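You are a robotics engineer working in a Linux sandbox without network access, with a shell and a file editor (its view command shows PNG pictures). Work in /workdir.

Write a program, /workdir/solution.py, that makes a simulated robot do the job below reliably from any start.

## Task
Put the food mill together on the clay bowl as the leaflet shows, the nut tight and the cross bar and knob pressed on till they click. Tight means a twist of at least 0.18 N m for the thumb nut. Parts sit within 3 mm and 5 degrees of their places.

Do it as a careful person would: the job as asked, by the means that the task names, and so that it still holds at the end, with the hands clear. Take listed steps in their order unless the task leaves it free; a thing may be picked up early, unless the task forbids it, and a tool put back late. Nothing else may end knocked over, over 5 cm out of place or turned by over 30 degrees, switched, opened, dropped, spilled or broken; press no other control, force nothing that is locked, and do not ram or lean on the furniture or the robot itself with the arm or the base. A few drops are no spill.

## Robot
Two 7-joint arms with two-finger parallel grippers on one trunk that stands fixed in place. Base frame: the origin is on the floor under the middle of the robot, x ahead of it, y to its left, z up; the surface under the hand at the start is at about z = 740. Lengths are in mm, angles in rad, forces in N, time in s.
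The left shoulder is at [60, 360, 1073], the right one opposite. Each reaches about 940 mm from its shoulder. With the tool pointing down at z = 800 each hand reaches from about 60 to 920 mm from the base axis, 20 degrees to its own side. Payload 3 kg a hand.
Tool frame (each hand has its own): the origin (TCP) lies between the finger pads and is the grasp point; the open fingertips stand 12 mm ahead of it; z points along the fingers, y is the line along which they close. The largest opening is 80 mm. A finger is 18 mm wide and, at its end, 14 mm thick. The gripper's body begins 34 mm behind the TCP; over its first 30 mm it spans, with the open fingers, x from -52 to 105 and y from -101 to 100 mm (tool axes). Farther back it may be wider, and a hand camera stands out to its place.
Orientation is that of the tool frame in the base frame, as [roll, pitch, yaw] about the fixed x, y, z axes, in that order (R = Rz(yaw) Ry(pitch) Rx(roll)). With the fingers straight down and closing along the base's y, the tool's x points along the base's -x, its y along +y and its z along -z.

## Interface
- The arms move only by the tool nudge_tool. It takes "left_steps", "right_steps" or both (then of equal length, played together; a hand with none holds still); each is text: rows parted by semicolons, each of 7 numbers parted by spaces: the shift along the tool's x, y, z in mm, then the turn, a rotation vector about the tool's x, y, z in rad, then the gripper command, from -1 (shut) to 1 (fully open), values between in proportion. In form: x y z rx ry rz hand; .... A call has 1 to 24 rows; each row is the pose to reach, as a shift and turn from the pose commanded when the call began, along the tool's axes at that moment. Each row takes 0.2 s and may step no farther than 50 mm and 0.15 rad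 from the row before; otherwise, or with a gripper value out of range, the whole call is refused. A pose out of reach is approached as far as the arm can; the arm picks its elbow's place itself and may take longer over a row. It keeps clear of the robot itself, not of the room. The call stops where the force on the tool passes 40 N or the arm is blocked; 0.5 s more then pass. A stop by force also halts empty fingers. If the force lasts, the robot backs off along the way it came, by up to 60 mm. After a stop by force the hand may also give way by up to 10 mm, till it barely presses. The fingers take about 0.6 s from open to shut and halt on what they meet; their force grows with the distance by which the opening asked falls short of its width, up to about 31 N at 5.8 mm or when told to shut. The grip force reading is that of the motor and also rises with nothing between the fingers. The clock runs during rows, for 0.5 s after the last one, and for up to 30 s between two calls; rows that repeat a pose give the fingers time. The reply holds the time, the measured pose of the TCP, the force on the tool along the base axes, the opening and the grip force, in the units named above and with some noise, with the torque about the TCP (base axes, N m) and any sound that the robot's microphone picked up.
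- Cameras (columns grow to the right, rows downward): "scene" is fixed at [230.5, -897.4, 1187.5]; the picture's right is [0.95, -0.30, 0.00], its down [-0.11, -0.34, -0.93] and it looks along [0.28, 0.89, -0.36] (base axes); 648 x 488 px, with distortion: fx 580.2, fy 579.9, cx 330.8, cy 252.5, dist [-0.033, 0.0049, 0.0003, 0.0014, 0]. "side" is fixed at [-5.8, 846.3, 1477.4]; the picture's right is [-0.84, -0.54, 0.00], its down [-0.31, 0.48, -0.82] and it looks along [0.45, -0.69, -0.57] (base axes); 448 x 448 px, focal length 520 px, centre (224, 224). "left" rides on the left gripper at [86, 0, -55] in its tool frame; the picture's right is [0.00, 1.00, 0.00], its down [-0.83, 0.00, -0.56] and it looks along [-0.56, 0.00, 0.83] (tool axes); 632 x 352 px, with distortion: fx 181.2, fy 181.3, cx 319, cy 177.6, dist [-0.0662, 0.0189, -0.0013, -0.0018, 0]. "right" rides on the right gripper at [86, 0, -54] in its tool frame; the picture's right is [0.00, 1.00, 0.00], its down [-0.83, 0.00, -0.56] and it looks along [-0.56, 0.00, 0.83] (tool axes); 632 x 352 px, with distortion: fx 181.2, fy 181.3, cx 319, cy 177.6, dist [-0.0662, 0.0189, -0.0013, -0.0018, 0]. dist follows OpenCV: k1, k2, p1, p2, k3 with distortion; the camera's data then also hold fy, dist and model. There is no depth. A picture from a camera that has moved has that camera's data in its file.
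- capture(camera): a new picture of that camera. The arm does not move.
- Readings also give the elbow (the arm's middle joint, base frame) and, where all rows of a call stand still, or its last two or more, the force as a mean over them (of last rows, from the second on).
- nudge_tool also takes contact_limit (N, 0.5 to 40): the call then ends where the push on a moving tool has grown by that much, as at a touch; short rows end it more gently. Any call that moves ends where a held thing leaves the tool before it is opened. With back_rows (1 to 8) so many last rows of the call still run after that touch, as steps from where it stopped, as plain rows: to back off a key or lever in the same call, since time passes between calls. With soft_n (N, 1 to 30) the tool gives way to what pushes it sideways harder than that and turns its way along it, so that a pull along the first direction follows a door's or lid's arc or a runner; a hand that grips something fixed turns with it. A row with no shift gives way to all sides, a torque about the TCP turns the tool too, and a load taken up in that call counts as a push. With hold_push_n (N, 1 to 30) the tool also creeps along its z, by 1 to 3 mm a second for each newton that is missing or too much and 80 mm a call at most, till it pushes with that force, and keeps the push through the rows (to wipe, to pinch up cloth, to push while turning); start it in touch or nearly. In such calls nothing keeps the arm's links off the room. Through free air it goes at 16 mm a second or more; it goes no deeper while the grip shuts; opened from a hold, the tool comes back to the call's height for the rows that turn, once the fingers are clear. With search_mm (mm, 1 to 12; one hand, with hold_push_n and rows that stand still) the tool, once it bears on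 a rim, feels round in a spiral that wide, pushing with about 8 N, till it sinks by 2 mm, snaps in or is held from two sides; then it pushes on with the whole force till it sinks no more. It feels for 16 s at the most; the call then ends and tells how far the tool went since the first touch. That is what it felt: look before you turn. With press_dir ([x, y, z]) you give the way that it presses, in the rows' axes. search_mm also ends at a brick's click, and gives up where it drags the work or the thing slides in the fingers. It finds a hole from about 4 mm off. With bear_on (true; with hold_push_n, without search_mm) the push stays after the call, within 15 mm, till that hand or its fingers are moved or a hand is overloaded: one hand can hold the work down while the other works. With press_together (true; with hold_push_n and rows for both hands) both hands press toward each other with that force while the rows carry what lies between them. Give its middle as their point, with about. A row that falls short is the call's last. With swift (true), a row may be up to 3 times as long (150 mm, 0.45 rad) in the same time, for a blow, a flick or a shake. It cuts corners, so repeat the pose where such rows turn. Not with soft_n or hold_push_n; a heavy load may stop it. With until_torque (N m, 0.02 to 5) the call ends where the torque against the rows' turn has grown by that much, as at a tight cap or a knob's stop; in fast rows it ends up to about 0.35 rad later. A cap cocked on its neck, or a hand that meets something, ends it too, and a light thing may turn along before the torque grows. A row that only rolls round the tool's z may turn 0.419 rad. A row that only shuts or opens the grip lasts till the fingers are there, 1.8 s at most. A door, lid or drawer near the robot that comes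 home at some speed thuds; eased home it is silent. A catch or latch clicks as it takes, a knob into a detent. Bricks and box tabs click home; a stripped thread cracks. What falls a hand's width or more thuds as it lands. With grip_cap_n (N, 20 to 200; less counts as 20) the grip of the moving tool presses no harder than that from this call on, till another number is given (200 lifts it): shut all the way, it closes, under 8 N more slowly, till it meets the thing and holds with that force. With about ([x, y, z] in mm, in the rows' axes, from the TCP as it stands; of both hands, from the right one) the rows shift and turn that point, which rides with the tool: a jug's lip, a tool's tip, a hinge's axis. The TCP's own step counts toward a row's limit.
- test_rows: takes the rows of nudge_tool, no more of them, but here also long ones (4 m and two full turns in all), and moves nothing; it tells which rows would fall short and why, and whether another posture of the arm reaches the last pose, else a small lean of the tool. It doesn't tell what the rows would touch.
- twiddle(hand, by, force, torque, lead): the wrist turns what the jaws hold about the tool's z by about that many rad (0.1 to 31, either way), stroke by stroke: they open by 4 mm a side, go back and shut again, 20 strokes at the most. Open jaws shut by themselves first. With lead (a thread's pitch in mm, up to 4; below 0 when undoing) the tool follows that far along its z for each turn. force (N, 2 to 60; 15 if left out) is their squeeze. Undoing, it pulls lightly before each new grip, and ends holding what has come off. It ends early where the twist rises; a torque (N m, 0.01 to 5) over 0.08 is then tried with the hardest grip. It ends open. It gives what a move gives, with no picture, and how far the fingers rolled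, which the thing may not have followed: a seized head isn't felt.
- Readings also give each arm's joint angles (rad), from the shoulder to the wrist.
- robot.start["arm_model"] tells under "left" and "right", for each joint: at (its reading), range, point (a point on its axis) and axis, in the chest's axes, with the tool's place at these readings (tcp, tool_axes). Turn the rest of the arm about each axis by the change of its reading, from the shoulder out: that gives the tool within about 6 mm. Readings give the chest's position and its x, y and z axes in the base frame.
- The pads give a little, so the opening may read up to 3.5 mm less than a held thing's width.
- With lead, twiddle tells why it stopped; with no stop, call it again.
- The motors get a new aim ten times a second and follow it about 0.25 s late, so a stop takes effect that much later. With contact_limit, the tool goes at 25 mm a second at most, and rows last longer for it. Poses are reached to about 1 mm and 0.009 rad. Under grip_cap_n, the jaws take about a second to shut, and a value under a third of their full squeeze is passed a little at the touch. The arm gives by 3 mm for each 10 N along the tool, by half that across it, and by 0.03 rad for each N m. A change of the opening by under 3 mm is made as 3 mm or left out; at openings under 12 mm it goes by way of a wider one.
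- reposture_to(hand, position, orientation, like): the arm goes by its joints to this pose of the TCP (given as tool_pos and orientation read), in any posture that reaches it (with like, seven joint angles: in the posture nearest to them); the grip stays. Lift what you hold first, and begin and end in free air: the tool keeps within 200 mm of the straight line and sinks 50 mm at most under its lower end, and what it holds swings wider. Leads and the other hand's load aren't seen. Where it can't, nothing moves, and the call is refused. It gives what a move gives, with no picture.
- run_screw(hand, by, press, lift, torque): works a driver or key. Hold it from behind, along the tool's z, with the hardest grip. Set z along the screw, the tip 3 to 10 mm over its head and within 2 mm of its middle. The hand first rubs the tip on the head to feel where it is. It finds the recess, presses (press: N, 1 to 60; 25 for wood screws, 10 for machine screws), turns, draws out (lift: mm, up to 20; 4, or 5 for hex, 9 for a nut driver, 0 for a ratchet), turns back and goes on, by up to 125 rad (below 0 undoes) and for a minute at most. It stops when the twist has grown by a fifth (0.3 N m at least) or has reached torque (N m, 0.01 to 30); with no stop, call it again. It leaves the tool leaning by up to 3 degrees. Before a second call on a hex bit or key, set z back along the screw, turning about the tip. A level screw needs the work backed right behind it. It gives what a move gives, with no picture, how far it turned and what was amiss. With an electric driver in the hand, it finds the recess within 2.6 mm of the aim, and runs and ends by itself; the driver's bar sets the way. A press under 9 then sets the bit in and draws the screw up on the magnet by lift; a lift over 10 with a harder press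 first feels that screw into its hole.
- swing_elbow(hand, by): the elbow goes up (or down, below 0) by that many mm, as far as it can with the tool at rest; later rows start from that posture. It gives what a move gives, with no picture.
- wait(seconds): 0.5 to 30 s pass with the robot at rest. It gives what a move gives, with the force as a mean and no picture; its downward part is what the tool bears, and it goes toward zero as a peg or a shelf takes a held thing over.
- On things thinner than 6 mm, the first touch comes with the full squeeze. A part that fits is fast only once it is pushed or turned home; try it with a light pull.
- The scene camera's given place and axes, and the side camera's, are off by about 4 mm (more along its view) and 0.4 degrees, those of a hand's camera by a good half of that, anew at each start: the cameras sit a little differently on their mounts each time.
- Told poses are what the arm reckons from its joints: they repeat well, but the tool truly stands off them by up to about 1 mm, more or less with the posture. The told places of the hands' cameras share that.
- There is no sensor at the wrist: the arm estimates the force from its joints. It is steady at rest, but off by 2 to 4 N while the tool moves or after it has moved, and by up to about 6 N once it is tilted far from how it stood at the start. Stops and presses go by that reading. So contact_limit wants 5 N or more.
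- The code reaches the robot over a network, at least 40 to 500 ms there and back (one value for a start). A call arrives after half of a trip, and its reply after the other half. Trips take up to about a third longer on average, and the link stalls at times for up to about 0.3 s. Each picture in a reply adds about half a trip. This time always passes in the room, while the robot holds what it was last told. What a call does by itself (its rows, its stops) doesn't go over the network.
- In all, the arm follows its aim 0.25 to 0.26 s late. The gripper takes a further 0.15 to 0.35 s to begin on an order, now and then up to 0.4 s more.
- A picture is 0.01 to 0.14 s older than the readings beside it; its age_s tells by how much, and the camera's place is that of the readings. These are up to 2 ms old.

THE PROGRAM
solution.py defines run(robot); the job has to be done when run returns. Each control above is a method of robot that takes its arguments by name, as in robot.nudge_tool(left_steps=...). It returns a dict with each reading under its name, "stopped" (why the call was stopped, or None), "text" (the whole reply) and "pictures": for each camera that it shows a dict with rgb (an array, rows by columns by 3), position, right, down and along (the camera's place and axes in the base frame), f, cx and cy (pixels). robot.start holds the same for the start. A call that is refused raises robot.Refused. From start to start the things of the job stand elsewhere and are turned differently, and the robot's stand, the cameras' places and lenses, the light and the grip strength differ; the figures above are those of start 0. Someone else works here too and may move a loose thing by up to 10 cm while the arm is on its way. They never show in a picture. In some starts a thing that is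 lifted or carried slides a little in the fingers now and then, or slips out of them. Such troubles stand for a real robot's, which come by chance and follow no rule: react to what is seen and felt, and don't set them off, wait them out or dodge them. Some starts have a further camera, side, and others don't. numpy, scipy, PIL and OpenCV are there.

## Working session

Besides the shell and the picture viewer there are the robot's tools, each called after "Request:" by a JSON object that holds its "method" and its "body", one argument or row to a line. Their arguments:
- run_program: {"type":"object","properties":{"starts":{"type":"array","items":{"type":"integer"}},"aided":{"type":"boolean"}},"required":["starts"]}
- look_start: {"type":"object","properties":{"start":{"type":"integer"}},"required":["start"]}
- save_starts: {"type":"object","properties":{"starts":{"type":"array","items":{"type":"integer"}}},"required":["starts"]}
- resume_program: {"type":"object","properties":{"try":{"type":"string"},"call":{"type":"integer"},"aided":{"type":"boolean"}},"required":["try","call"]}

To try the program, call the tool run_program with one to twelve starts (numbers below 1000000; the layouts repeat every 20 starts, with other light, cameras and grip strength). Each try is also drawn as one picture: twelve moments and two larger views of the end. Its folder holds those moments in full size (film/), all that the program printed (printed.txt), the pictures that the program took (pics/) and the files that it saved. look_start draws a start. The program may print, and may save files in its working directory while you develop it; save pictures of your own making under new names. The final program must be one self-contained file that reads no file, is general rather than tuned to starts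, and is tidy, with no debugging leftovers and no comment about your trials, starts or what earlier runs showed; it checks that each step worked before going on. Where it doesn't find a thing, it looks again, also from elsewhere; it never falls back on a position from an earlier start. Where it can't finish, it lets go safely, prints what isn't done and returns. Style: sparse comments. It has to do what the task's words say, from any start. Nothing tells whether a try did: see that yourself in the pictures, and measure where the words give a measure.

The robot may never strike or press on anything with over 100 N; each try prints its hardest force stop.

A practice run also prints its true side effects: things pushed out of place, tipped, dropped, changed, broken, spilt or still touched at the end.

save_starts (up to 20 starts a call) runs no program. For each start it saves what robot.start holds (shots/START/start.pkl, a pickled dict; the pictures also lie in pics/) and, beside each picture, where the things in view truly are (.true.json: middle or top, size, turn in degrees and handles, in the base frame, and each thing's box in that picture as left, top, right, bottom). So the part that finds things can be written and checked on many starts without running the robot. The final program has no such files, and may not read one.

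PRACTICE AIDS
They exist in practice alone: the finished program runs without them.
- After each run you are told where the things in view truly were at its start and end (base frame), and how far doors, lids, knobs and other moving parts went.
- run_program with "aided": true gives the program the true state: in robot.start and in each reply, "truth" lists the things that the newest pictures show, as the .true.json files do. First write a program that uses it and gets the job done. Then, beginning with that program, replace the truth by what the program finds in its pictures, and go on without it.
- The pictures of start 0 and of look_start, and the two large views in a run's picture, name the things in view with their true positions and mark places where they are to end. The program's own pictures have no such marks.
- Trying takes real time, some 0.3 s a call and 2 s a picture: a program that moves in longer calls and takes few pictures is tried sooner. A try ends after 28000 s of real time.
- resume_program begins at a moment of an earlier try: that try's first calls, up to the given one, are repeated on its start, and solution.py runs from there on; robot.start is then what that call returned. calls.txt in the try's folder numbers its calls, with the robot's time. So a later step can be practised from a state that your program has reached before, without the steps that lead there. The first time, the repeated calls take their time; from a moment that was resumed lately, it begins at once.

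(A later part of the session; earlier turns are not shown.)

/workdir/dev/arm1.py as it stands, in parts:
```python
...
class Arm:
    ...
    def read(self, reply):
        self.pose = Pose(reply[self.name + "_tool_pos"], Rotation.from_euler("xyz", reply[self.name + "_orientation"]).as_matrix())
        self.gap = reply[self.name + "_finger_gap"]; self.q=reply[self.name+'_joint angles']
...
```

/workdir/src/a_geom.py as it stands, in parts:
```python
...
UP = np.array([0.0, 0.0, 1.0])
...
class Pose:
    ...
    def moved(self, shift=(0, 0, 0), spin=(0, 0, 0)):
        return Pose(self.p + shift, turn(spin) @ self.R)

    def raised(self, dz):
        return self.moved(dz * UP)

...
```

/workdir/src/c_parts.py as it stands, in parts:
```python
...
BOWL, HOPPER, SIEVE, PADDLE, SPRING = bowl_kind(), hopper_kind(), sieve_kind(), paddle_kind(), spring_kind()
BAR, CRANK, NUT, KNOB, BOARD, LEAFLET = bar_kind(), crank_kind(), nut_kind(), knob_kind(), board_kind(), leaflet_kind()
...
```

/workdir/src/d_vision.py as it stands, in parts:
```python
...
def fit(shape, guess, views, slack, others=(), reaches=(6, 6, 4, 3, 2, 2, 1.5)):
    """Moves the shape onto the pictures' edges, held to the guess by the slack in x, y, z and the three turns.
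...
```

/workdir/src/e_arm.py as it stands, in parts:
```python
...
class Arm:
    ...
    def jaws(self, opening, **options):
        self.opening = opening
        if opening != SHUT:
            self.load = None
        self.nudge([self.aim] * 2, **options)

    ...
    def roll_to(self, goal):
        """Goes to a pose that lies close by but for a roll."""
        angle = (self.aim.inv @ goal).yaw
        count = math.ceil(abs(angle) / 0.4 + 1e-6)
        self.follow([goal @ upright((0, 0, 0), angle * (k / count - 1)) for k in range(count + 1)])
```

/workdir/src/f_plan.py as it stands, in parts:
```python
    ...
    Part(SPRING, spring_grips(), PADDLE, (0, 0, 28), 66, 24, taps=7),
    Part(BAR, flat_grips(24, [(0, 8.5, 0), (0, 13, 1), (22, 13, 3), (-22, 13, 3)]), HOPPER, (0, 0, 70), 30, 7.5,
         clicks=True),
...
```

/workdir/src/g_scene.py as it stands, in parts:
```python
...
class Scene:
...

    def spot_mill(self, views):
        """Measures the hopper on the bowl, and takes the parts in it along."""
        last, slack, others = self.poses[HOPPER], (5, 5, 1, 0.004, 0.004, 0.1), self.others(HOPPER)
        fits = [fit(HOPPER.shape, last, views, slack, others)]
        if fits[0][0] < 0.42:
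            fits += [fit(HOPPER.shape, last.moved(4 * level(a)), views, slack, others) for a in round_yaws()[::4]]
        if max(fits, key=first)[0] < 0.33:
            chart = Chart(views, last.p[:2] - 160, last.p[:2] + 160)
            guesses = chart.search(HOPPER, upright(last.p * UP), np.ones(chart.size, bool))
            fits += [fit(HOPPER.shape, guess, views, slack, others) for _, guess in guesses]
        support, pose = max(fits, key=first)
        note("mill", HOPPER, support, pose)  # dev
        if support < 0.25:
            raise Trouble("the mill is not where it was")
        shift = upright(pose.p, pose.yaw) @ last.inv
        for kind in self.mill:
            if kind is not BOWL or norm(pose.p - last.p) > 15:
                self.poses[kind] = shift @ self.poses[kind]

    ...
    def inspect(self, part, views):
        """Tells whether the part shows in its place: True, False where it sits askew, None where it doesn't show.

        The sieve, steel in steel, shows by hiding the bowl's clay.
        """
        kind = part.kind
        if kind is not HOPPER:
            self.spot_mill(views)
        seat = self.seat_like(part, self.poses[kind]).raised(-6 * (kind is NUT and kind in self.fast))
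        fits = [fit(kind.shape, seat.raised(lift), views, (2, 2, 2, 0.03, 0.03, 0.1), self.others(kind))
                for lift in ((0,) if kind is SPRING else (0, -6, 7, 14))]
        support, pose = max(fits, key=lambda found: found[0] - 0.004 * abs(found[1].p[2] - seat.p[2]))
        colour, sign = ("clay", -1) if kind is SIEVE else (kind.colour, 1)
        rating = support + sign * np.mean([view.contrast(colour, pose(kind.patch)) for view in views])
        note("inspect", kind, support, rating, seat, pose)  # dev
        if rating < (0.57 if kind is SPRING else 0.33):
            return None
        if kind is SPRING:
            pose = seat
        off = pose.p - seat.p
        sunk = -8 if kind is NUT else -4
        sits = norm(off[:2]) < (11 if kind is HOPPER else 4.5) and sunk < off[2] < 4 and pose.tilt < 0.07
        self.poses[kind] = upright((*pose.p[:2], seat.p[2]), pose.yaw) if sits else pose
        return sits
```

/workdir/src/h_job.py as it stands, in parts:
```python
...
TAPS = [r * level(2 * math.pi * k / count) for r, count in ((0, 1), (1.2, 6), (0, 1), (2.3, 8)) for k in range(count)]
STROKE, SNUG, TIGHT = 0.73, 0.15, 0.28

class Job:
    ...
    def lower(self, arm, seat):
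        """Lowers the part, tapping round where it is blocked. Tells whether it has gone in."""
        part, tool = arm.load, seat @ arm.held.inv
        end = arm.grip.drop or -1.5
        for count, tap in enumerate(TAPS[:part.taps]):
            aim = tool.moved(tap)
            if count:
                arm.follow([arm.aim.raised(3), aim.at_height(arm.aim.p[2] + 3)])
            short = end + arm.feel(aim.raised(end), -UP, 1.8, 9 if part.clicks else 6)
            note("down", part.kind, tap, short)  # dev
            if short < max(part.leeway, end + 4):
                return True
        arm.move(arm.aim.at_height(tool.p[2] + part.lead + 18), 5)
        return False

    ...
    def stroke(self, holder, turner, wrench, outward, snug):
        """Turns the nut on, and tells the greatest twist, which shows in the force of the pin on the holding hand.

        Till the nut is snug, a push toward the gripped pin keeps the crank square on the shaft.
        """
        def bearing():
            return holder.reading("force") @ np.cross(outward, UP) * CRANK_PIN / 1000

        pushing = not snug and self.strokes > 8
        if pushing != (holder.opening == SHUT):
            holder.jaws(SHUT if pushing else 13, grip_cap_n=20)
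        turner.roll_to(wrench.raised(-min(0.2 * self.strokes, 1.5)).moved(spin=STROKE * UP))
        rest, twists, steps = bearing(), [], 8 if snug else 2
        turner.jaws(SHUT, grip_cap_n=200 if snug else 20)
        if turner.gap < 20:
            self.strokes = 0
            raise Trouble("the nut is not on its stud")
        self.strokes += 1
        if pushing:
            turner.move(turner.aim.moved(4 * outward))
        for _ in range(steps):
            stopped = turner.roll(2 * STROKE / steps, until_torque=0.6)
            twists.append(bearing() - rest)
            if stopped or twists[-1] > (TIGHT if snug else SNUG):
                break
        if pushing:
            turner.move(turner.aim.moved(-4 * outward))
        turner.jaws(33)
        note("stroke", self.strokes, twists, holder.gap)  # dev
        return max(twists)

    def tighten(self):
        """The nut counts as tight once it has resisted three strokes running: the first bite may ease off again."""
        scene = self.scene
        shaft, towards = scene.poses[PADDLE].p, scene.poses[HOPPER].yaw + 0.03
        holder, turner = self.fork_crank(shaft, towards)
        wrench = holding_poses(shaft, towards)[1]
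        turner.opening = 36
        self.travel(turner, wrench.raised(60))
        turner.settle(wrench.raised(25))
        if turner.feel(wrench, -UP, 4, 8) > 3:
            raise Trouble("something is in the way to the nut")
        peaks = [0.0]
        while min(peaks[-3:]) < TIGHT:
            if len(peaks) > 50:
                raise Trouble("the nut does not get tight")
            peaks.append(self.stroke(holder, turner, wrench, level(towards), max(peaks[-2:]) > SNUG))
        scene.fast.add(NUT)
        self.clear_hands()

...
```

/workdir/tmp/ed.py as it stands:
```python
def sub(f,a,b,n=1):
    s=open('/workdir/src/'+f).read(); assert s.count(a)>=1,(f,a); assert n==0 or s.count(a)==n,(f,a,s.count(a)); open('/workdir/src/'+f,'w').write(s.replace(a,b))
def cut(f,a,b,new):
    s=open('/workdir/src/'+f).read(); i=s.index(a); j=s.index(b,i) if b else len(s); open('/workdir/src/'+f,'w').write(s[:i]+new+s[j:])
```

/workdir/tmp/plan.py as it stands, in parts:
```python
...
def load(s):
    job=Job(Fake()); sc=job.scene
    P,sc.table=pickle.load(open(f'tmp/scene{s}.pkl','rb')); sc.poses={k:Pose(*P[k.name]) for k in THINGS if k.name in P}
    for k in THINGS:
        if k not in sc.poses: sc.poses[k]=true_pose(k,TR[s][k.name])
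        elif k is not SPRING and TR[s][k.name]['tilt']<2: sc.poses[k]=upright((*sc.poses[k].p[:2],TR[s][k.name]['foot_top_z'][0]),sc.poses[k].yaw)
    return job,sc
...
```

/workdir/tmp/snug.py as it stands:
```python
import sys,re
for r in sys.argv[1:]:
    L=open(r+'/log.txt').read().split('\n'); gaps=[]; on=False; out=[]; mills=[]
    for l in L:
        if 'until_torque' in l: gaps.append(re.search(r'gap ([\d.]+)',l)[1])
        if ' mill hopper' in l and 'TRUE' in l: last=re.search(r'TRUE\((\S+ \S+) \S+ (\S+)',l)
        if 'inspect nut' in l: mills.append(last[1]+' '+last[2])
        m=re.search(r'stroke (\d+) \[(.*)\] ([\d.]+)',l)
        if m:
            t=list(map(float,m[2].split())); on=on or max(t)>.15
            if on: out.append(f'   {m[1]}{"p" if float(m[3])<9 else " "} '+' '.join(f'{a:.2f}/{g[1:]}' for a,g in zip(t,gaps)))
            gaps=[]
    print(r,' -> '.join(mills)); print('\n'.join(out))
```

```bash
cd /workdir && python3 - <<'E'
exec(open('tmp/ed.py').read())
sub('g_scene.py','''    def spot_mill(self, views):
        """Measures the hopper on the bowl, and takes the parts in it along."""
        last, slack, others = self.poses[HOPPER], (5, 5, 1, 0.004, 0.004, 0.1), self.others(HOPPER)
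        fits = [fit(HOPPER.shape, last, views, slack, others)]
''','''    def spot_mill(self, views, ears_hidden=False):
        """Measures the hopper on the bowl, and takes the parts in it along. Its yaw shows best by its ears."""
        last, slack, others = self.poses[HOPPER], (5, 5, 1, 0.004, 0.004, 0.1), self.others(HOPPER)
        fits = [fit(HOPPER.shape, last, views, (*slack[:5], 0.001) if ears_hidden else slack, others)]
''')
sub('h_job.py','''        if kind is not HOPPER:
            scene.spot_mill(views)
        elif''','''        if kind is not HOPPER:
            scene.spot_mill(views, ears_hidden=kind is BAR)
        elif''')
sub('f_plan.py','HOPPER, (0, 0, 70), 30, 7.5,','HOPPER, (0, 0, 70), 30, 4,')
sub('h_job.py','aim = tool.moved(tap)','aim = tool.moved(tap, 0.013 * (0, 1, -1)[count % 3] * UP)')
sub('h_job.py','''        Till the nut is snug, a push toward the gripped pin keeps the crank square on the shaft.
''','''        Till the nut is snug, a push toward the gripped pin keeps the crank square on the shaft. After that the mill
        creeps along the fingers under the load, and a swing of the barely open fingers round the nut brings it back.
''')
sub('h_job.py','''        turner.roll_to(wrench.raised(-min(0.2 * self.strokes, 1.5)).moved(spin=STROKE * UP))
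''','''        for side in (-1, 1) if snug else (1,):
            turner.roll_to(wrench.raised(-min(0.2 * self.strokes, 1.5)).moved(spin=side * STROKE * UP))
''')
sub('h_job.py','turner.jaws(33)','turner.jaws(28 if snug else 33)')
sub('h_job.py','''        """The nut counts as tight once it has resisted three strokes running: the first bite may ease off again."""
''','''        """The nut counts as tight once it has resisted several strokes running: the first bite may ease off again."""
''')
sub('h_job.py','while min(peaks[-3:]) < TIGHT:','while min(peaks[-3:]) < TIGHT and min(peaks[-5:]) < TIGHT_ENOUGH:')
sub('h_job.py','STROKE, SNUG, TIGHT = 0.73, 0.15, 0.28','STROKE = 0.73\nSNUG, TIGHT_ENOUGH, TIGHT = 0.15, 0.22, 0.28')
E
python3 dev/build.py dev dev/hooks.py; awk '/SLIP spring/,/inspect spring/' runs/032_start46/log.txt | grep -v '^      \.' | cut -c1-170; awk '/SLIP crank/,/inspect nut/' runs/032_start46/log.txt | grep -v '^      \.' | cut -c1-170
```

```text
1864 lines
 371.6 #173 SLIP spring (698.4 -160.0 811.1 y47.0 t0.1,-0.1)  TRUE(683.0 -313.0 740 y-28 t0)
 382.4 #180 search spring 0.93 (698.7 -179.7 740.0 y0.0 t0.0,0.0)  TRUE(699.0 -179.0 740 y4 t0)
 382.4 #180 options spring 46 [[2.90 right] [2.90 right]] 
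 394.8 #188 search spring 0.90 (699.4 -178.9 740.0 y-0.0 t-0.0,0.0)  TRUE(699.0 -179.0 740 y4 t0)
 397.8 #190 grasp spring (698.9 -176.3 762.0 y90.0 t-0.0,0.0)  TRUE(699.0 -179.0 740 y4 t0)
 415.3 #200 mill hopper 0.58 (638.0 16.1 792.4 y104.7 t-0.1,0.1)  TRUE(637.9 16.0 791 y105 t0)
 415.3 #200 refine paddle 0.63 (639.0 16.0 798.4 y-74.6 t0.1,0.2)  TRUE(639.0 16.0 797 y-75 t0)
 415.3 #200 seat spring (639.1 16.1 826.4 y104.7 t0.0,0.0) (639.0 16.1 848.3 y-165.3 t-0.0,-0.0)  TRUE(641.0 18.0 909 y110 t1)
 423.4 #205 down spring [0.00 0.00 0.00] 50.96  TRUE(641.0 18.0 909 y110 t1)
 425.9 #207 down spring [1.20 0.00 0.00] 52.56  TRUE(641.0 18.0 909 y110 t1)
 428.7 #209 down spring [0.60 1.04 0.00] 51.56  TRUE(641.0 18.0 909 y110 t1)
 431.5 #211 down spring [-0.60 1.04 0.00] 50.56  TRUE(641.0 18.0 909 y110 t1)
 437.0 #213 down spring [-1.20 0.00 0.00] 19.46  TRUE(641.0 18.0 909 y110 t1)
 443.0 #219 mill hopper 0.55 (638.1 16.0 792.4 y104.8 t-0.1,0.2)  TRUE(637.9 16.0 791 y105 t0)
 443.0 #219 inspect spring 0.55 0.87 (639.1 16.0 826.5 y104.8 t0.0,0.0) (637.3 15.9 826.3 y104.8 t-0.2,0.8)  TRUE(638.0 16.0 825 y111 t0)
 517.2 #265 SLIP crank (655.6 -122.9 766.6 y-22.5 t0.1,0.3)  TRUE(656.0 -122.8 740 y-23 t0)
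 527.6 #272 search crank 0.95 (655.7 -121.5 741.2 y-25.1 t-0.3,-0.2)  TRUE(656.5 -121.8 740 y-25 t0)
 527.6 #272 options crank 17 [[8.40 right] [9.90 right]] 
 527.6 #272 relays crank 0 [[7.60 right] [7.90 right]] 
 548.0 #279 search crank 0.87 (656.2 -121.8 741.2 y-25.6 t-0.7,-0.5)  TRUE(656.5 -121.8 740 y-25 t0)
 552.9 #282 grasp crank (717.2 -151.4 764.0 y81.7 t-2.3,-11.8)  TRUE(656.5 -121.8 740 y-25 t0)
 567.1 #288 hold crank (-20.1 65.0 22.4 y107.2 t0.0,-0.0) [0.59 (-19.5 65.1 23.6 y107.1 t1.0,-0.2)] [0.63 (-20.1 65.7 24.1 y106.5 t1.8,0.2)] 
 574.7 #292 options crank 159 [[2.50 left] [2.80 left]] 
 591.9 #301 search crank 0.98 (493.6 239.8 740.6 y-118.9 t0.1,0.3)  TRUE(493.3 238.5 740 y-119 t0)
 595.8 #304 grasp crank (481.1 217.1 754.3 y61.1 t0.1,0.3)  TRUE(493.3 238.5 740 y-119 t0)
 614.8 #314 hold crank (-25.8 0.0 13.6 y180.0 t-0.2,-0.0) [0.65 (-25.8 -0.2 13.3 y-179.8 t-0.4,0.0)] [0.66 (-25.8 -0.3 13.2 y-179.6 t-0.4,0.1)] 
 614.8 #314 mill hopper 0.64 (638.7 17.4 791.6 y105.3 t0.2,0.1)  TRUE(638.8 16.7 791 y104 t0)
 614.8 #314 refine paddle 0.70 (639.3 17.5 797.6 y-74.8 t-0.0,0.2)  TRUE(640.0 16.0 797 y-75 t0)
 614.8 #314 seat crank (639.3 17.8 871.6 y105.2 t0.0,0.0) (632.7 42.6 885.1 y-74.6 t0.1,-0.2)  TRUE(638.7 14.4 910 y105 t1)
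 622.3 #318 down crank [0.00 0.00 0.00] -0.08  TRUE(638.7 14.4 910 y105 t1)
 628.6 #324 mill hopper 0.58 (638.4 17.0 791.7 y105.1 t0.2,0.1)  TRUE(638.8 16.7 791 y104 t0)
 628.6 #324 inspect crank 0.55 0.77 (639.0 17.4 871.8 y105.0 t0.0,0.0) (639.2 16.8 872.5 y104.6 t-0.5,1.1)  TRUE(639.7 16.4 869 y105 t1)
 628.6 #324 options nut 37 [[2.30 right] [2.40 right]] 
 643.3 #332 search nut 1.22 (795.8 -388.1 741.1 y-0.0 t-0.2,-0.0)  TRUE(797.0 -389.0 740 y-118 t0)
 647.3 #335 grasp nut (795.8 -388.1 755.1 y0.0 t-0.2,-0.0)  TRUE(797.0 -389.0 740 y-118 t0)
 655.7 #339 TROUBLE the nut slipped out of the fingers 
 655.7 #339 SLIP nut (786.7 -271.3 790.2 y27.6 t-0.1,0.4)  TRUE(797.0 -389.0 740 y-118 t0)
 664.0 #346 search nut 1.10 (792.3 -304.1 740.4 y-0.0 t-0.1,-0.0)  TRUE(793.0 -304.0 740 y-92 t0)
 664.0 #346 options nut 39 [[2.40 right] [2.40 right]] 
 671.1 #353 search nut 1.21 (792.4 -303.7 740.8 y0.0 t-0.3,-0.1)  TRUE(793.0 -304.0 740 y-92 t0)
 675.0 #356 grasp nut (792.3 -303.7 754.8 y-0.0 t-0.3,-0.1)  TRUE(793.0 -304.0 740 y-92 t0)
 692.4 #366 hold nut (0.6 0.0 13.8 y0.0 t-0.1,-0.0) [0.86 (0.4 -0.0 14.1 y0.0 t1.1,0.1)] [0.86 (0.5 0.0 14.1 y0.0 t1.4,0.3)] 
 692.4 #366 mill hopper 0.55 (638.6 16.0 792.0 y104.2 t0.0,-0.0)  TRUE(638.8 16.7 791 y104 t0)
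 692.4 #366 refine paddle 0.65 (639.4 15.6 798.0 y-75.2 t0.0,0.2)  TRUE(640.0 16.0 797 y-75 t0)
 692.4 #366 seat nut (639.5 16.0 886.0 y104.2 t0.0,0.0) (639.4 16.0 900.1 y104.2 t0.2,-1.3)  TRUE(640.0 18.0 915 y6 t0)
 698.5 #370 down nut [0.00 0.00 0.00] 0.75  TRUE(640.0 18.0 915 y6 t0)
 704.5 #376 mill hopper 0.61 (639.1 15.8 792.2 y104.2 t-0.0,0.0)  TRUE(638.8 16.7 791 y104 t0)
 704.5 #376 inspect nut 0.71 1.61 (640.0 15.7 886.2 y104.2 t0.0,0.0) (639.2 17.0 885.3 y104.2 t-0.4,-0.4)  TRUE(640.0 17.0 885 y-10 t0)
```

Request:
{"method": "run_program", "body": {
  "starts": [42,57,44,55,49],
  "aided": true
}}

```text
start 42: the program ran to its end; ended at 956 s after 609 calls; force stops 0; side effects: none; picture: runs/033_start42/film.png
truly, at the start (base frame, mm): clay bowl middle [533.0, 32.0, 781.0], turned -88.0 degrees; mill hopper middle [698.0, 329.0, 780.0], turned -163.0 degrees; sieve disc middle [342.0, 299.0, 750.0], turned 175.0 degrees; mill paddle middle [348.0, 7.0, 786.0], turned 25.0 degrees; mill spring middle [420.0, -395.0, 757.0], turned -95.0 degrees; crank arm middle [676.0, -19.0, 753.0], turned 95.0 degrees; cross bar middle [437.0, -202.0, 759.0], turned -88.0 degrees; thumb nut middle [537.0, -308.0, 747.0], turned 138.0 degrees; crank knob middle [326.0, -454.0, 759.0], turned -103.0 degrees; wide drying board middle [398.0, -223.0, 748.0], turned -88.0 degrees; instruction leaflet middle [747.0, -328.0, 873.0], turned -100.0 degrees
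truly, at the end (base frame, mm): clay bowl middle [533.0, 32.0, 781.0], turned -88.0 degrees; mill hopper middle [575.0, 30.0, 832.0], turned 88.0 degrees; sieve disc middle [532.0, 32.0, 805.0], turned -67.0 degrees; mill paddle middle [532.0, 32.0, 843.0], turned -100.0 degrees; mill spring middle [531.0, 33.0, 843.0], turned -15.0 degrees; crank arm middle [534.0, 66.0, 884.0], turned 86.0 degrees; cross bar middle [532.0, 32.0, 865.0], turned -92.0 degrees; thumb nut middle [532.0, 32.0, 887.0], turned 95.0 degrees; crank knob middle [536.0, 100.0, 898.0], turned 76.0 degrees
The food mill stands assembled on the bowl.
cpu 140

start 57: the program ran to its end; ended at 985 s after 581 calls; force stops 0; side effects: none; picture: runs/033_start57/film.png
truly, at the start (base frame, mm): clay bowl middle [590.0, 163.0, 781.0], turned -91.0 degrees; mill hopper middle [599.0, 508.0, 780.0], turned -136.0 degrees; sieve disc middle [487.0, 384.0, 750.0], turned -83.0 degrees; mill paddle middle [626.0, -8.0, 786.0], turned -90.0 degrees; mill spring middle [376.0, -90.0, 764.0], turned -143.0 degrees; crank arm middle [480.0, -266.0, 753.0], turned -170.0 degrees; cross bar middle [450.0, -87.0, 759.0], turned -88.0 degrees; thumb nut middle [688.0, -145.0, 747.0], turned 94.0 degrees; crank knob middle [539.0, -122.0, 759.0], turned 106.0 degrees; instruction leaflet middle [839.0, -101.0, 873.0], turned -95.0 degrees; wide drying board middle [411.0, -108.0, 748.0], turned -88.0 degrees
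truly, at the end (base frame, mm): clay bowl middle [591.0, 163.0, 781.0], turned -91.0 degrees; mill hopper middle [549.0, 162.0, 832.0], turned -89.0 degrees; sieve disc middle [592.0, 162.0, 805.0], turned -145.0 degrees; mill paddle middle [592.0, 163.0, 843.0], turned -98.0 degrees; mill spring middle [592.0, 162.0, 843.0], turned -138.0 degrees; crank arm middle [591.0, 129.0, 884.0], turned -91.0 degrees; cross bar middle [591.0, 162.0, 865.0], turned -89.0 degrees; thumb nut middle [592.0, 163.0, 887.0], turned -84.0 degrees; crank knob middle [590.0, 95.0, 898.0], turned 31.0 degrees
The food mill stands assembled on the bowl.
cpu 128

start 44: the program ran to its end; ended at 998 s after 573 calls; force stops 0; side effects: none; picture: runs/033_start44/film.png
truly, at the start (base frame, mm): clay bowl middle [690.0, 176.0, 781.0], turned -177.0 degrees; mill hopper middle [731.0, 446.0, 780.0], turned -72.0 degrees; sieve disc middle [497.0, 131.0, 750.0], turned -60.0 degrees; mill paddle middle [659.0, -417.0, 786.0], turned -152.0 degrees; mill spring middle [403.0, -75.0, 750.0], turned 103.0 degrees; crank arm middle [628.0, -311.0, 753.0], turned 171.0 degrees; cross bar middle [546.0, -107.0, 759.0], turned -84.0 degrees; thumb nut middle [727.0, -76.0, 747.0], turned -8.0 degrees; crank knob middle [660.0, -183.0, 759.0], turned -136.0 degrees; wide drying board middle [509.0, -132.0, 748.0], turned -84.0 degrees; instruction leaflet middle [875.0, -150.0, 873.0], turned -90.0 degrees
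truly, at the end (base frame, mm): clay bowl middle [690.0, 176.0, 781.0], turned -177.0 degrees; mill hopper middle [649.0, 188.0, 832.0], turned -106.0 degrees; sieve disc middle [690.0, 175.0, 805.0], turned -167.0 degrees; mill paddle middle [690.0, 176.0, 843.0], turned 66.0 degrees; mill spring middle [689.0, 176.0, 843.0], turned -62.0 degrees; crank arm middle [680.0, 143.0, 884.0], turned -106.0 degrees; cross bar middle [690.0, 176.0, 865.0], turned -106.0 degrees; thumb nut middle [690.0, 176.0, 887.0], turned 172.0 degrees; crank knob middle [671.0, 110.0, 898.0], turned 133.0 degrees
The food mill stands assembled on the bowl.
cpu 101

start 55: the program ran to its end; ended at 1003 s after 570 calls; force stops 0; side effects: none; picture: runs/033_start55/film.png
truly, at the start (base frame, mm): clay bowl middle [572.0, 41.0, 781.0], turned -95.0 degrees; mill hopper middle [472.0, 355.0, 780.0], turned 3.0 degrees; sieve disc middle [389.0, 46.0, 750.0], turned -77.0 degrees; mill paddle middle [643.0, -188.0, 786.0], turned 174.0 degrees; mill spring middle [563.0, -118.0, 757.0], turned 94.0 degrees; crank arm middle [598.0, -398.0, 763.0], turned -16.0 degrees; cross bar middle [488.0, -223.0, 759.0], turned -90.0 degrees; thumb nut middle [634.0, -414.0, 747.0], turned 29.0 degrees; crank knob middle [327.0, -140.0, 759.0], turned 137.0 degrees; instruction leaflet middle [849.0, -247.0, 873.0], turned -89.0 degrees; wide drying board middle [448.0, -242.0, 748.0], turned -90.0 degrees
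truly, at the end (base frame, mm): clay bowl middle [572.0, 41.0, 781.0], turned -95.0 degrees; mill hopper middle [613.0, 51.0, 832.0], turned 104.0 degrees; sieve disc middle [572.0, 41.0, 805.0], turned 161.0 degrees; mill paddle middle [571.0, 41.0, 843.0], turned -82.0 degrees; mill spring middle [572.0, 41.0, 843.0], turned 57.0 degrees; crank arm middle [563.0, 74.0, 884.0], turned 104.0 degrees; cross bar middle [571.0, 41.0, 865.0], turned -76.0 degrees; thumb nut middle [571.0, 41.0, 887.0], turned -118.0 degrees; crank knob middle [555.0, 107.0, 898.0], turned -118.0 degrees
The food mill stands assembled on the bowl.
cpu 146

start 49: the program ran to its end; ended at 1023 s after 554 calls; force stops 0; side effects: none; picture: runs/033_start49/film.png
truly, at the start (base frame, mm): clay bowl middle [532.0, 156.0, 781.0], turned -175.0 degrees; mill hopper middle [633.0, 432.0, 780.0], turned -175.0 degrees; sieve disc middle [409.0, 407.0, 750.0], turned -172.0 degrees; mill paddle middle [615.0, -111.0, 786.0], turned -21.0 degrees; mill spring middle [316.0, -90.0, 757.0], turned 19.0 degrees; crank arm middle [413.0, -145.0, 764.0], turned 27.0 degrees; cross bar middle [484.0, -131.0, 759.0], turned -91.0 degrees; thumb nut middle [621.0, -251.0, 747.0], turned 135.0 degrees; crank knob middle [518.0, -330.0, 759.0], turned -56.0 degrees; wide drying board middle [443.0, -150.0, 748.0], turned -91.0 degrees; instruction leaflet middle [852.0, -241.0, 873.0], turned -89.0 degrees
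truly, at the end (base frame, mm): clay bowl middle [532.0, 156.0, 781.0], turned -175.0 degrees; mill hopper middle [489.0, 155.0, 832.0], turned -90.0 degrees; sieve disc middle [532.0, 156.0, 805.0], turned -37.0 degrees; mill paddle middle [532.0, 156.0, 843.0], turned 83.0 degrees; mill spring middle [531.0, 156.0, 843.0], turned 58.0 degrees; crank arm middle [532.0, 122.0, 884.0], turned -92.0 degrees; cross bar middle [532.0, 155.0, 865.0], turned -90.0 degrees; thumb nut middle [532.0, 156.0, 887.0], turned 88.0 degrees; crank knob middle [531.0, 88.0, 898.0], turned -71.0 degrees
The food mill stands assembled on the bowl.
cpu 102
```

```bash
cd /workdir; cat tmp/fin.py; python3 tmp/fin.py runs/033_*; python3 tmp/snug.py runs/033_*
```

```text
import pickle,sys,glob
for run in sys.argv[1:]:
    try: L=pickle.load(open(run+'/log.pkl','rb'))
    except Exception as e: print(run,e); continue
    T={}
    for e in L:
        if e['tag']=='pic':
            for t in e['truth'] or []: T[t['name']]=t
    print(run,' | '.join(f"{n.split()[-1]} {t['centre'][0]:.0f},{t['centre'][1]:.0f} z{t['foot_top_z'][0]} y{t['yaw']} t{t['tilt']}" for n,t in T.items() if 'leaf' not in n and 'board' not in n))
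print(T['thumb nut'])
runs/033_start42 bowl 533,32 z740.0 y-88.0 t0 | hopper 575,30 z791.0 y88.0 t0 | disc 532,32 z794.0 y-67.0 t0 | paddle 532,32 z797.0 y-100.0 t0 | spring 531,33 z825.0 y-15.0 t0 | arm 534,66 z871.0 y86.0 t0 | bar 532,32 z861.0 y-92.0 t0 | nut 532,32 z879.0 y95.0 t0 | knob 536,100 z879.0 y76.0 t0
runs/033_start44 bowl 690,176 z740.0 y-177.0 t0 | hopper 649,188 z791.0 y-106.0 t0 | disc 690,175 z794.0 y-167.0 t0 | paddle 690,176 z797.0 y66.0 t0 | spring 689,176 z825.0 y-62.0 t0 | arm 680,143 z871.0 y-106.0 t0 | bar 690,176 z861.0 y-106.0 t0 | nut 690,176 z879.0 y172.0 t0 | knob 671,110 z879.0 y133.0 t0
runs/033_start49 bowl 532,156 z740.0 y-175.0 t0 | hopper 489,155 z791.0 y-90.0 t0 | disc 532,156 z794.0 y-37.0 t0 | paddle 532,156 z797.0 y83.0 t0 | spring 531,156 z825.0 y58.0 t0 | arm 532,122 z871.0 y-92.0 t0 | bar 532,155 z861.0 y-90.0 t0 | nut 532,156 z879.0 y88.0 t0 | knob 531,88 z879.0 y-71.0 t0
runs/033_start55 bowl 572,41 z740.0 y-95.0 t0 | hopper 613,51 z791.0 y104.0 t0 | disc 572,41 z794.0 y161.0 t0 | paddle 571,41 z797.0 y-82.0 t0 | spring 572,41 z825.0 y57.0 t0 | arm 563,74 z871.0 y104.0 t0 | bar 571,41 z861.0 y-76.0 t0 | nut 571,41 z879.0 y-118.0 t0 | knob 555,107 z879.0 y-118.0 t0
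runs/033_start57 bowl 591,163 z740.0 y-91.0 t0 | hopper 549,162 z791.0 y-89.0 t0 | disc 592,162 z794.0 y-145.0 t0 | paddle 592,163 z797.0 y-98.0 t0 | spring 592,162 z825.0 y-138.0 t0 | arm 591,129 z871.0 y-91.0 t0 | bar 591,162 z861.0 y-89.0 t0 | nut 592,163 z879.0 y-84.0 t0 | knob 590,95 z879.0 y31.0 t0
{'name': 'thumb nut', 'centre': [592.0, 163.0, 887.0], 'size': [26.0, 26.0, 15.0], 'yaw': -84.0, 'tilt': 0, 'foot_top_z': [879.0, 894.0]}
runs/033_start42 532.5 32.7 y89 -> 530.5 35.7 y89
   25p 0.08/3.8 0.21/5.2
   26  0.07/5.2 0.08/5.2 0.10/5.2 0.13/5.2 0.12/5.2 0.18/5.2 0.20/5.2 0.24/5.2
   27  0.01/4.5 0.19/3.4 0.22/3.4 0.27/3.4 0.30/3.4
   28  0.18/3.4 0.45/3.8
   29  -0.00/3.4 0.31/3.4
runs/033_start44 690.9 176.3 y-106 -> 694.6 173.6 y-107
   27p 0.18/5.2
   28  0.01/3.5 0.07/3.5 0.07/3.5 0.13/3.5 0.15/3.5 0.15/3.5 0.20/3.5 0.20/3.5
   29  0.15/4.1 0.18/4.1 0.19/4.1 0.27/4.1 0.27/4.1 0.31/4.1
   30  0.25/3.5 0.55/3.5
   31  -0.03/3.5 0.47/3.5
runs/033_start49 532.5 156.0 y-90 -> 534.5 154.3 y-91
   27p 0.13/4.8 0.16/5.2
   28  0.07/3.3 0.09/3.3 0.09/3.3 0.15/3.3 0.13/3.3 0.17/3.3 0.18/3.3 0.23/3.3
   29  0.27/4.1 0.28/4.1 0.31/4.1
   30  0.12/4.6 0.11/3.3 0.49/3.5
   31  0.12/4.6 0.15/3.5 0.62/3.5
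runs/033_start55 572.9 41.0 y105 -> 569.8 44.7 y104
   26p 0.19/5.0
   27  0.12/4.6 0.13/4.6 0.16/4.6 0.19/4.6 0.19/4.6 0.22/4.6 0.23/4.6 0.27/4.6
   28  0.12/5.0 0.19/5.0 0.19/5.0 0.17/5.0 -0.07/3.4 0.20/3.4 0.39/4.2
   29  -0.06/3.4 0.42/3.4
   30  0.02/3.4 0.23/3.4 0.32/4.2
runs/033_start57 589.5 162.0 y-90 -> 590.5 160.0 y-90
   26p 0.23/4.6
   27  0.05/4.6 0.07/4.6 0.09/4.6 0.14/4.6 0.13/4.6 0.19/4.6 0.20/4.6 0.22/4.6
   28  0.25/5.1 0.26/5.1 0.30/5.1
   29  0.22/3.3 0.51/3.5
   30  -0.02/3.3 -0.02/3.3
   31  0.06/4.2 0.32/3.3
   32  0.05/4.2 0.34/3.3
   33  0.08/4.2 0.38/3.3
```

```bash
cd /workdir && cat > tmp/rel.py <<'E'
import pickle,sys
for run in sys.argv[1:]:
    try: L=pickle.load(open(run+'/log.pkl','rb'))
    except Exception as e: continue
    o=[]
    for e in L:
        if e['tag']=='pic':
            T={t['name']:t for t in e['truth'] or []}
            if 'crank arm' in T and 'mill paddle' in T and 866<T['crank arm']['foot_top_z'][0]<873:
                n=T.get('thumb nut',{}).get('foot_top_z',[0])[0]
                s='%d(n%d)'%((T['crank arm']['yaw']-T['mill paddle']['yaw']+45)%90-45,n)
                if s not in o[-1:]: o.append(s)
    print(run,' '.join(o))
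E
python3 tmp/rel.py runs/02[789]_* runs/03*; ls dev tmp | tr '\n' ' '; grep -v '^      \.' runs/029*/log.txt | head -50 | cut -c1-170
```

```text
runs/031_start0 0(n740) 0(n923) 0(n915) 1(n885) 7(n879) 8(n879)
runs/031_start16 0(n740) 0(n923) 0(n915) 0(n885) 7(n879) 6(n879)
runs/031_start26 0(n740) 0(n735) 0(n765) 0(n735) 0(n770) 0(n740)
runs/031_start33 1(n740) 1(n922) 1(n915) 1(n885) 2(n879) 1(n879)
runs/031_start35 0(n740) 0(n923) 0(n924) 0(n916) 0(n885) 7(n879)
runs/032_start26 0(n740) 0(n920) 0(n919) 0(n911) -1(n885) 7(n879)
runs/032_start42 1(n740) 1(n923) 1(n915) 1(n885) 8(n879)
runs/032_start46 0(n740) 0(n923) 0(n915) 1(n885) 5(n879) 6(n879) 5(n879)
runs/032_start47 0(n740) 0(n923) 0(n915) 0(n885) 8(n879) 7(n879)
runs/032_start57 0(n740) 0(n922) 0(n923) 0(n915) -1(n885) 7(n879) 8(n879)
runs/033_start42 1(n740) 1(n924) 1(n916) 1(n885) 6(n879)
runs/033_start44 0(n740) 0(n923) 0(n924) 0(n916) 1(n885) 7(n879) 8(n879)
runs/033_start49 0(n740) 0(n924) 0(n916) 1(n885) 5(n879)
runs/033_start55 1(n740) 1(n924) 1(n916) 0(n885) 6(n879)
runs/033_start57 1(n740) 1(n922) 1(n914) 1(n885) 7(n879)
dev: arm1.py base0.py build.py data.py dims.py e1.py e10.py e11.py e12.py e2.py e3.py e4.py e5.py e6.py e7.py e8.py e9.py hooks.py lib.py p1.py p2.py vis0.py x1.py  tmp: a.png a.py absent.py b.py bw.py bw2.py cal.py cal2.py col.py conf.py d1.txt d2.txt dbg.py det.py det_a.txt det_b.txt ed.py fall.py fin.py fing.py fingfit.py fix11.pkl held.py holds.pkl holds.py knobfit.py l6.py m0.png m12.png m18.png m6.png mem.py mont.py nut.py o1 o1.txt o2 o2.txt ortho.py plan.py rel.py s1.py scene0.pkl scene1.pkl scene10.pkl scene11.pkl scene12.pkl scene13.pkl scene14.pkl scene15.pkl scene16.pkl scene17.pkl scene18.pkl scene19.pkl scene2.pkl scene3.pkl scene4.pkl scene5.pkl scene6.pkl scene7.pkl scene8.pkl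 scene9.pkl show.py snug.py sp.py sv.py t1.py t2.py truth.pkl v.py v1.py x 
```

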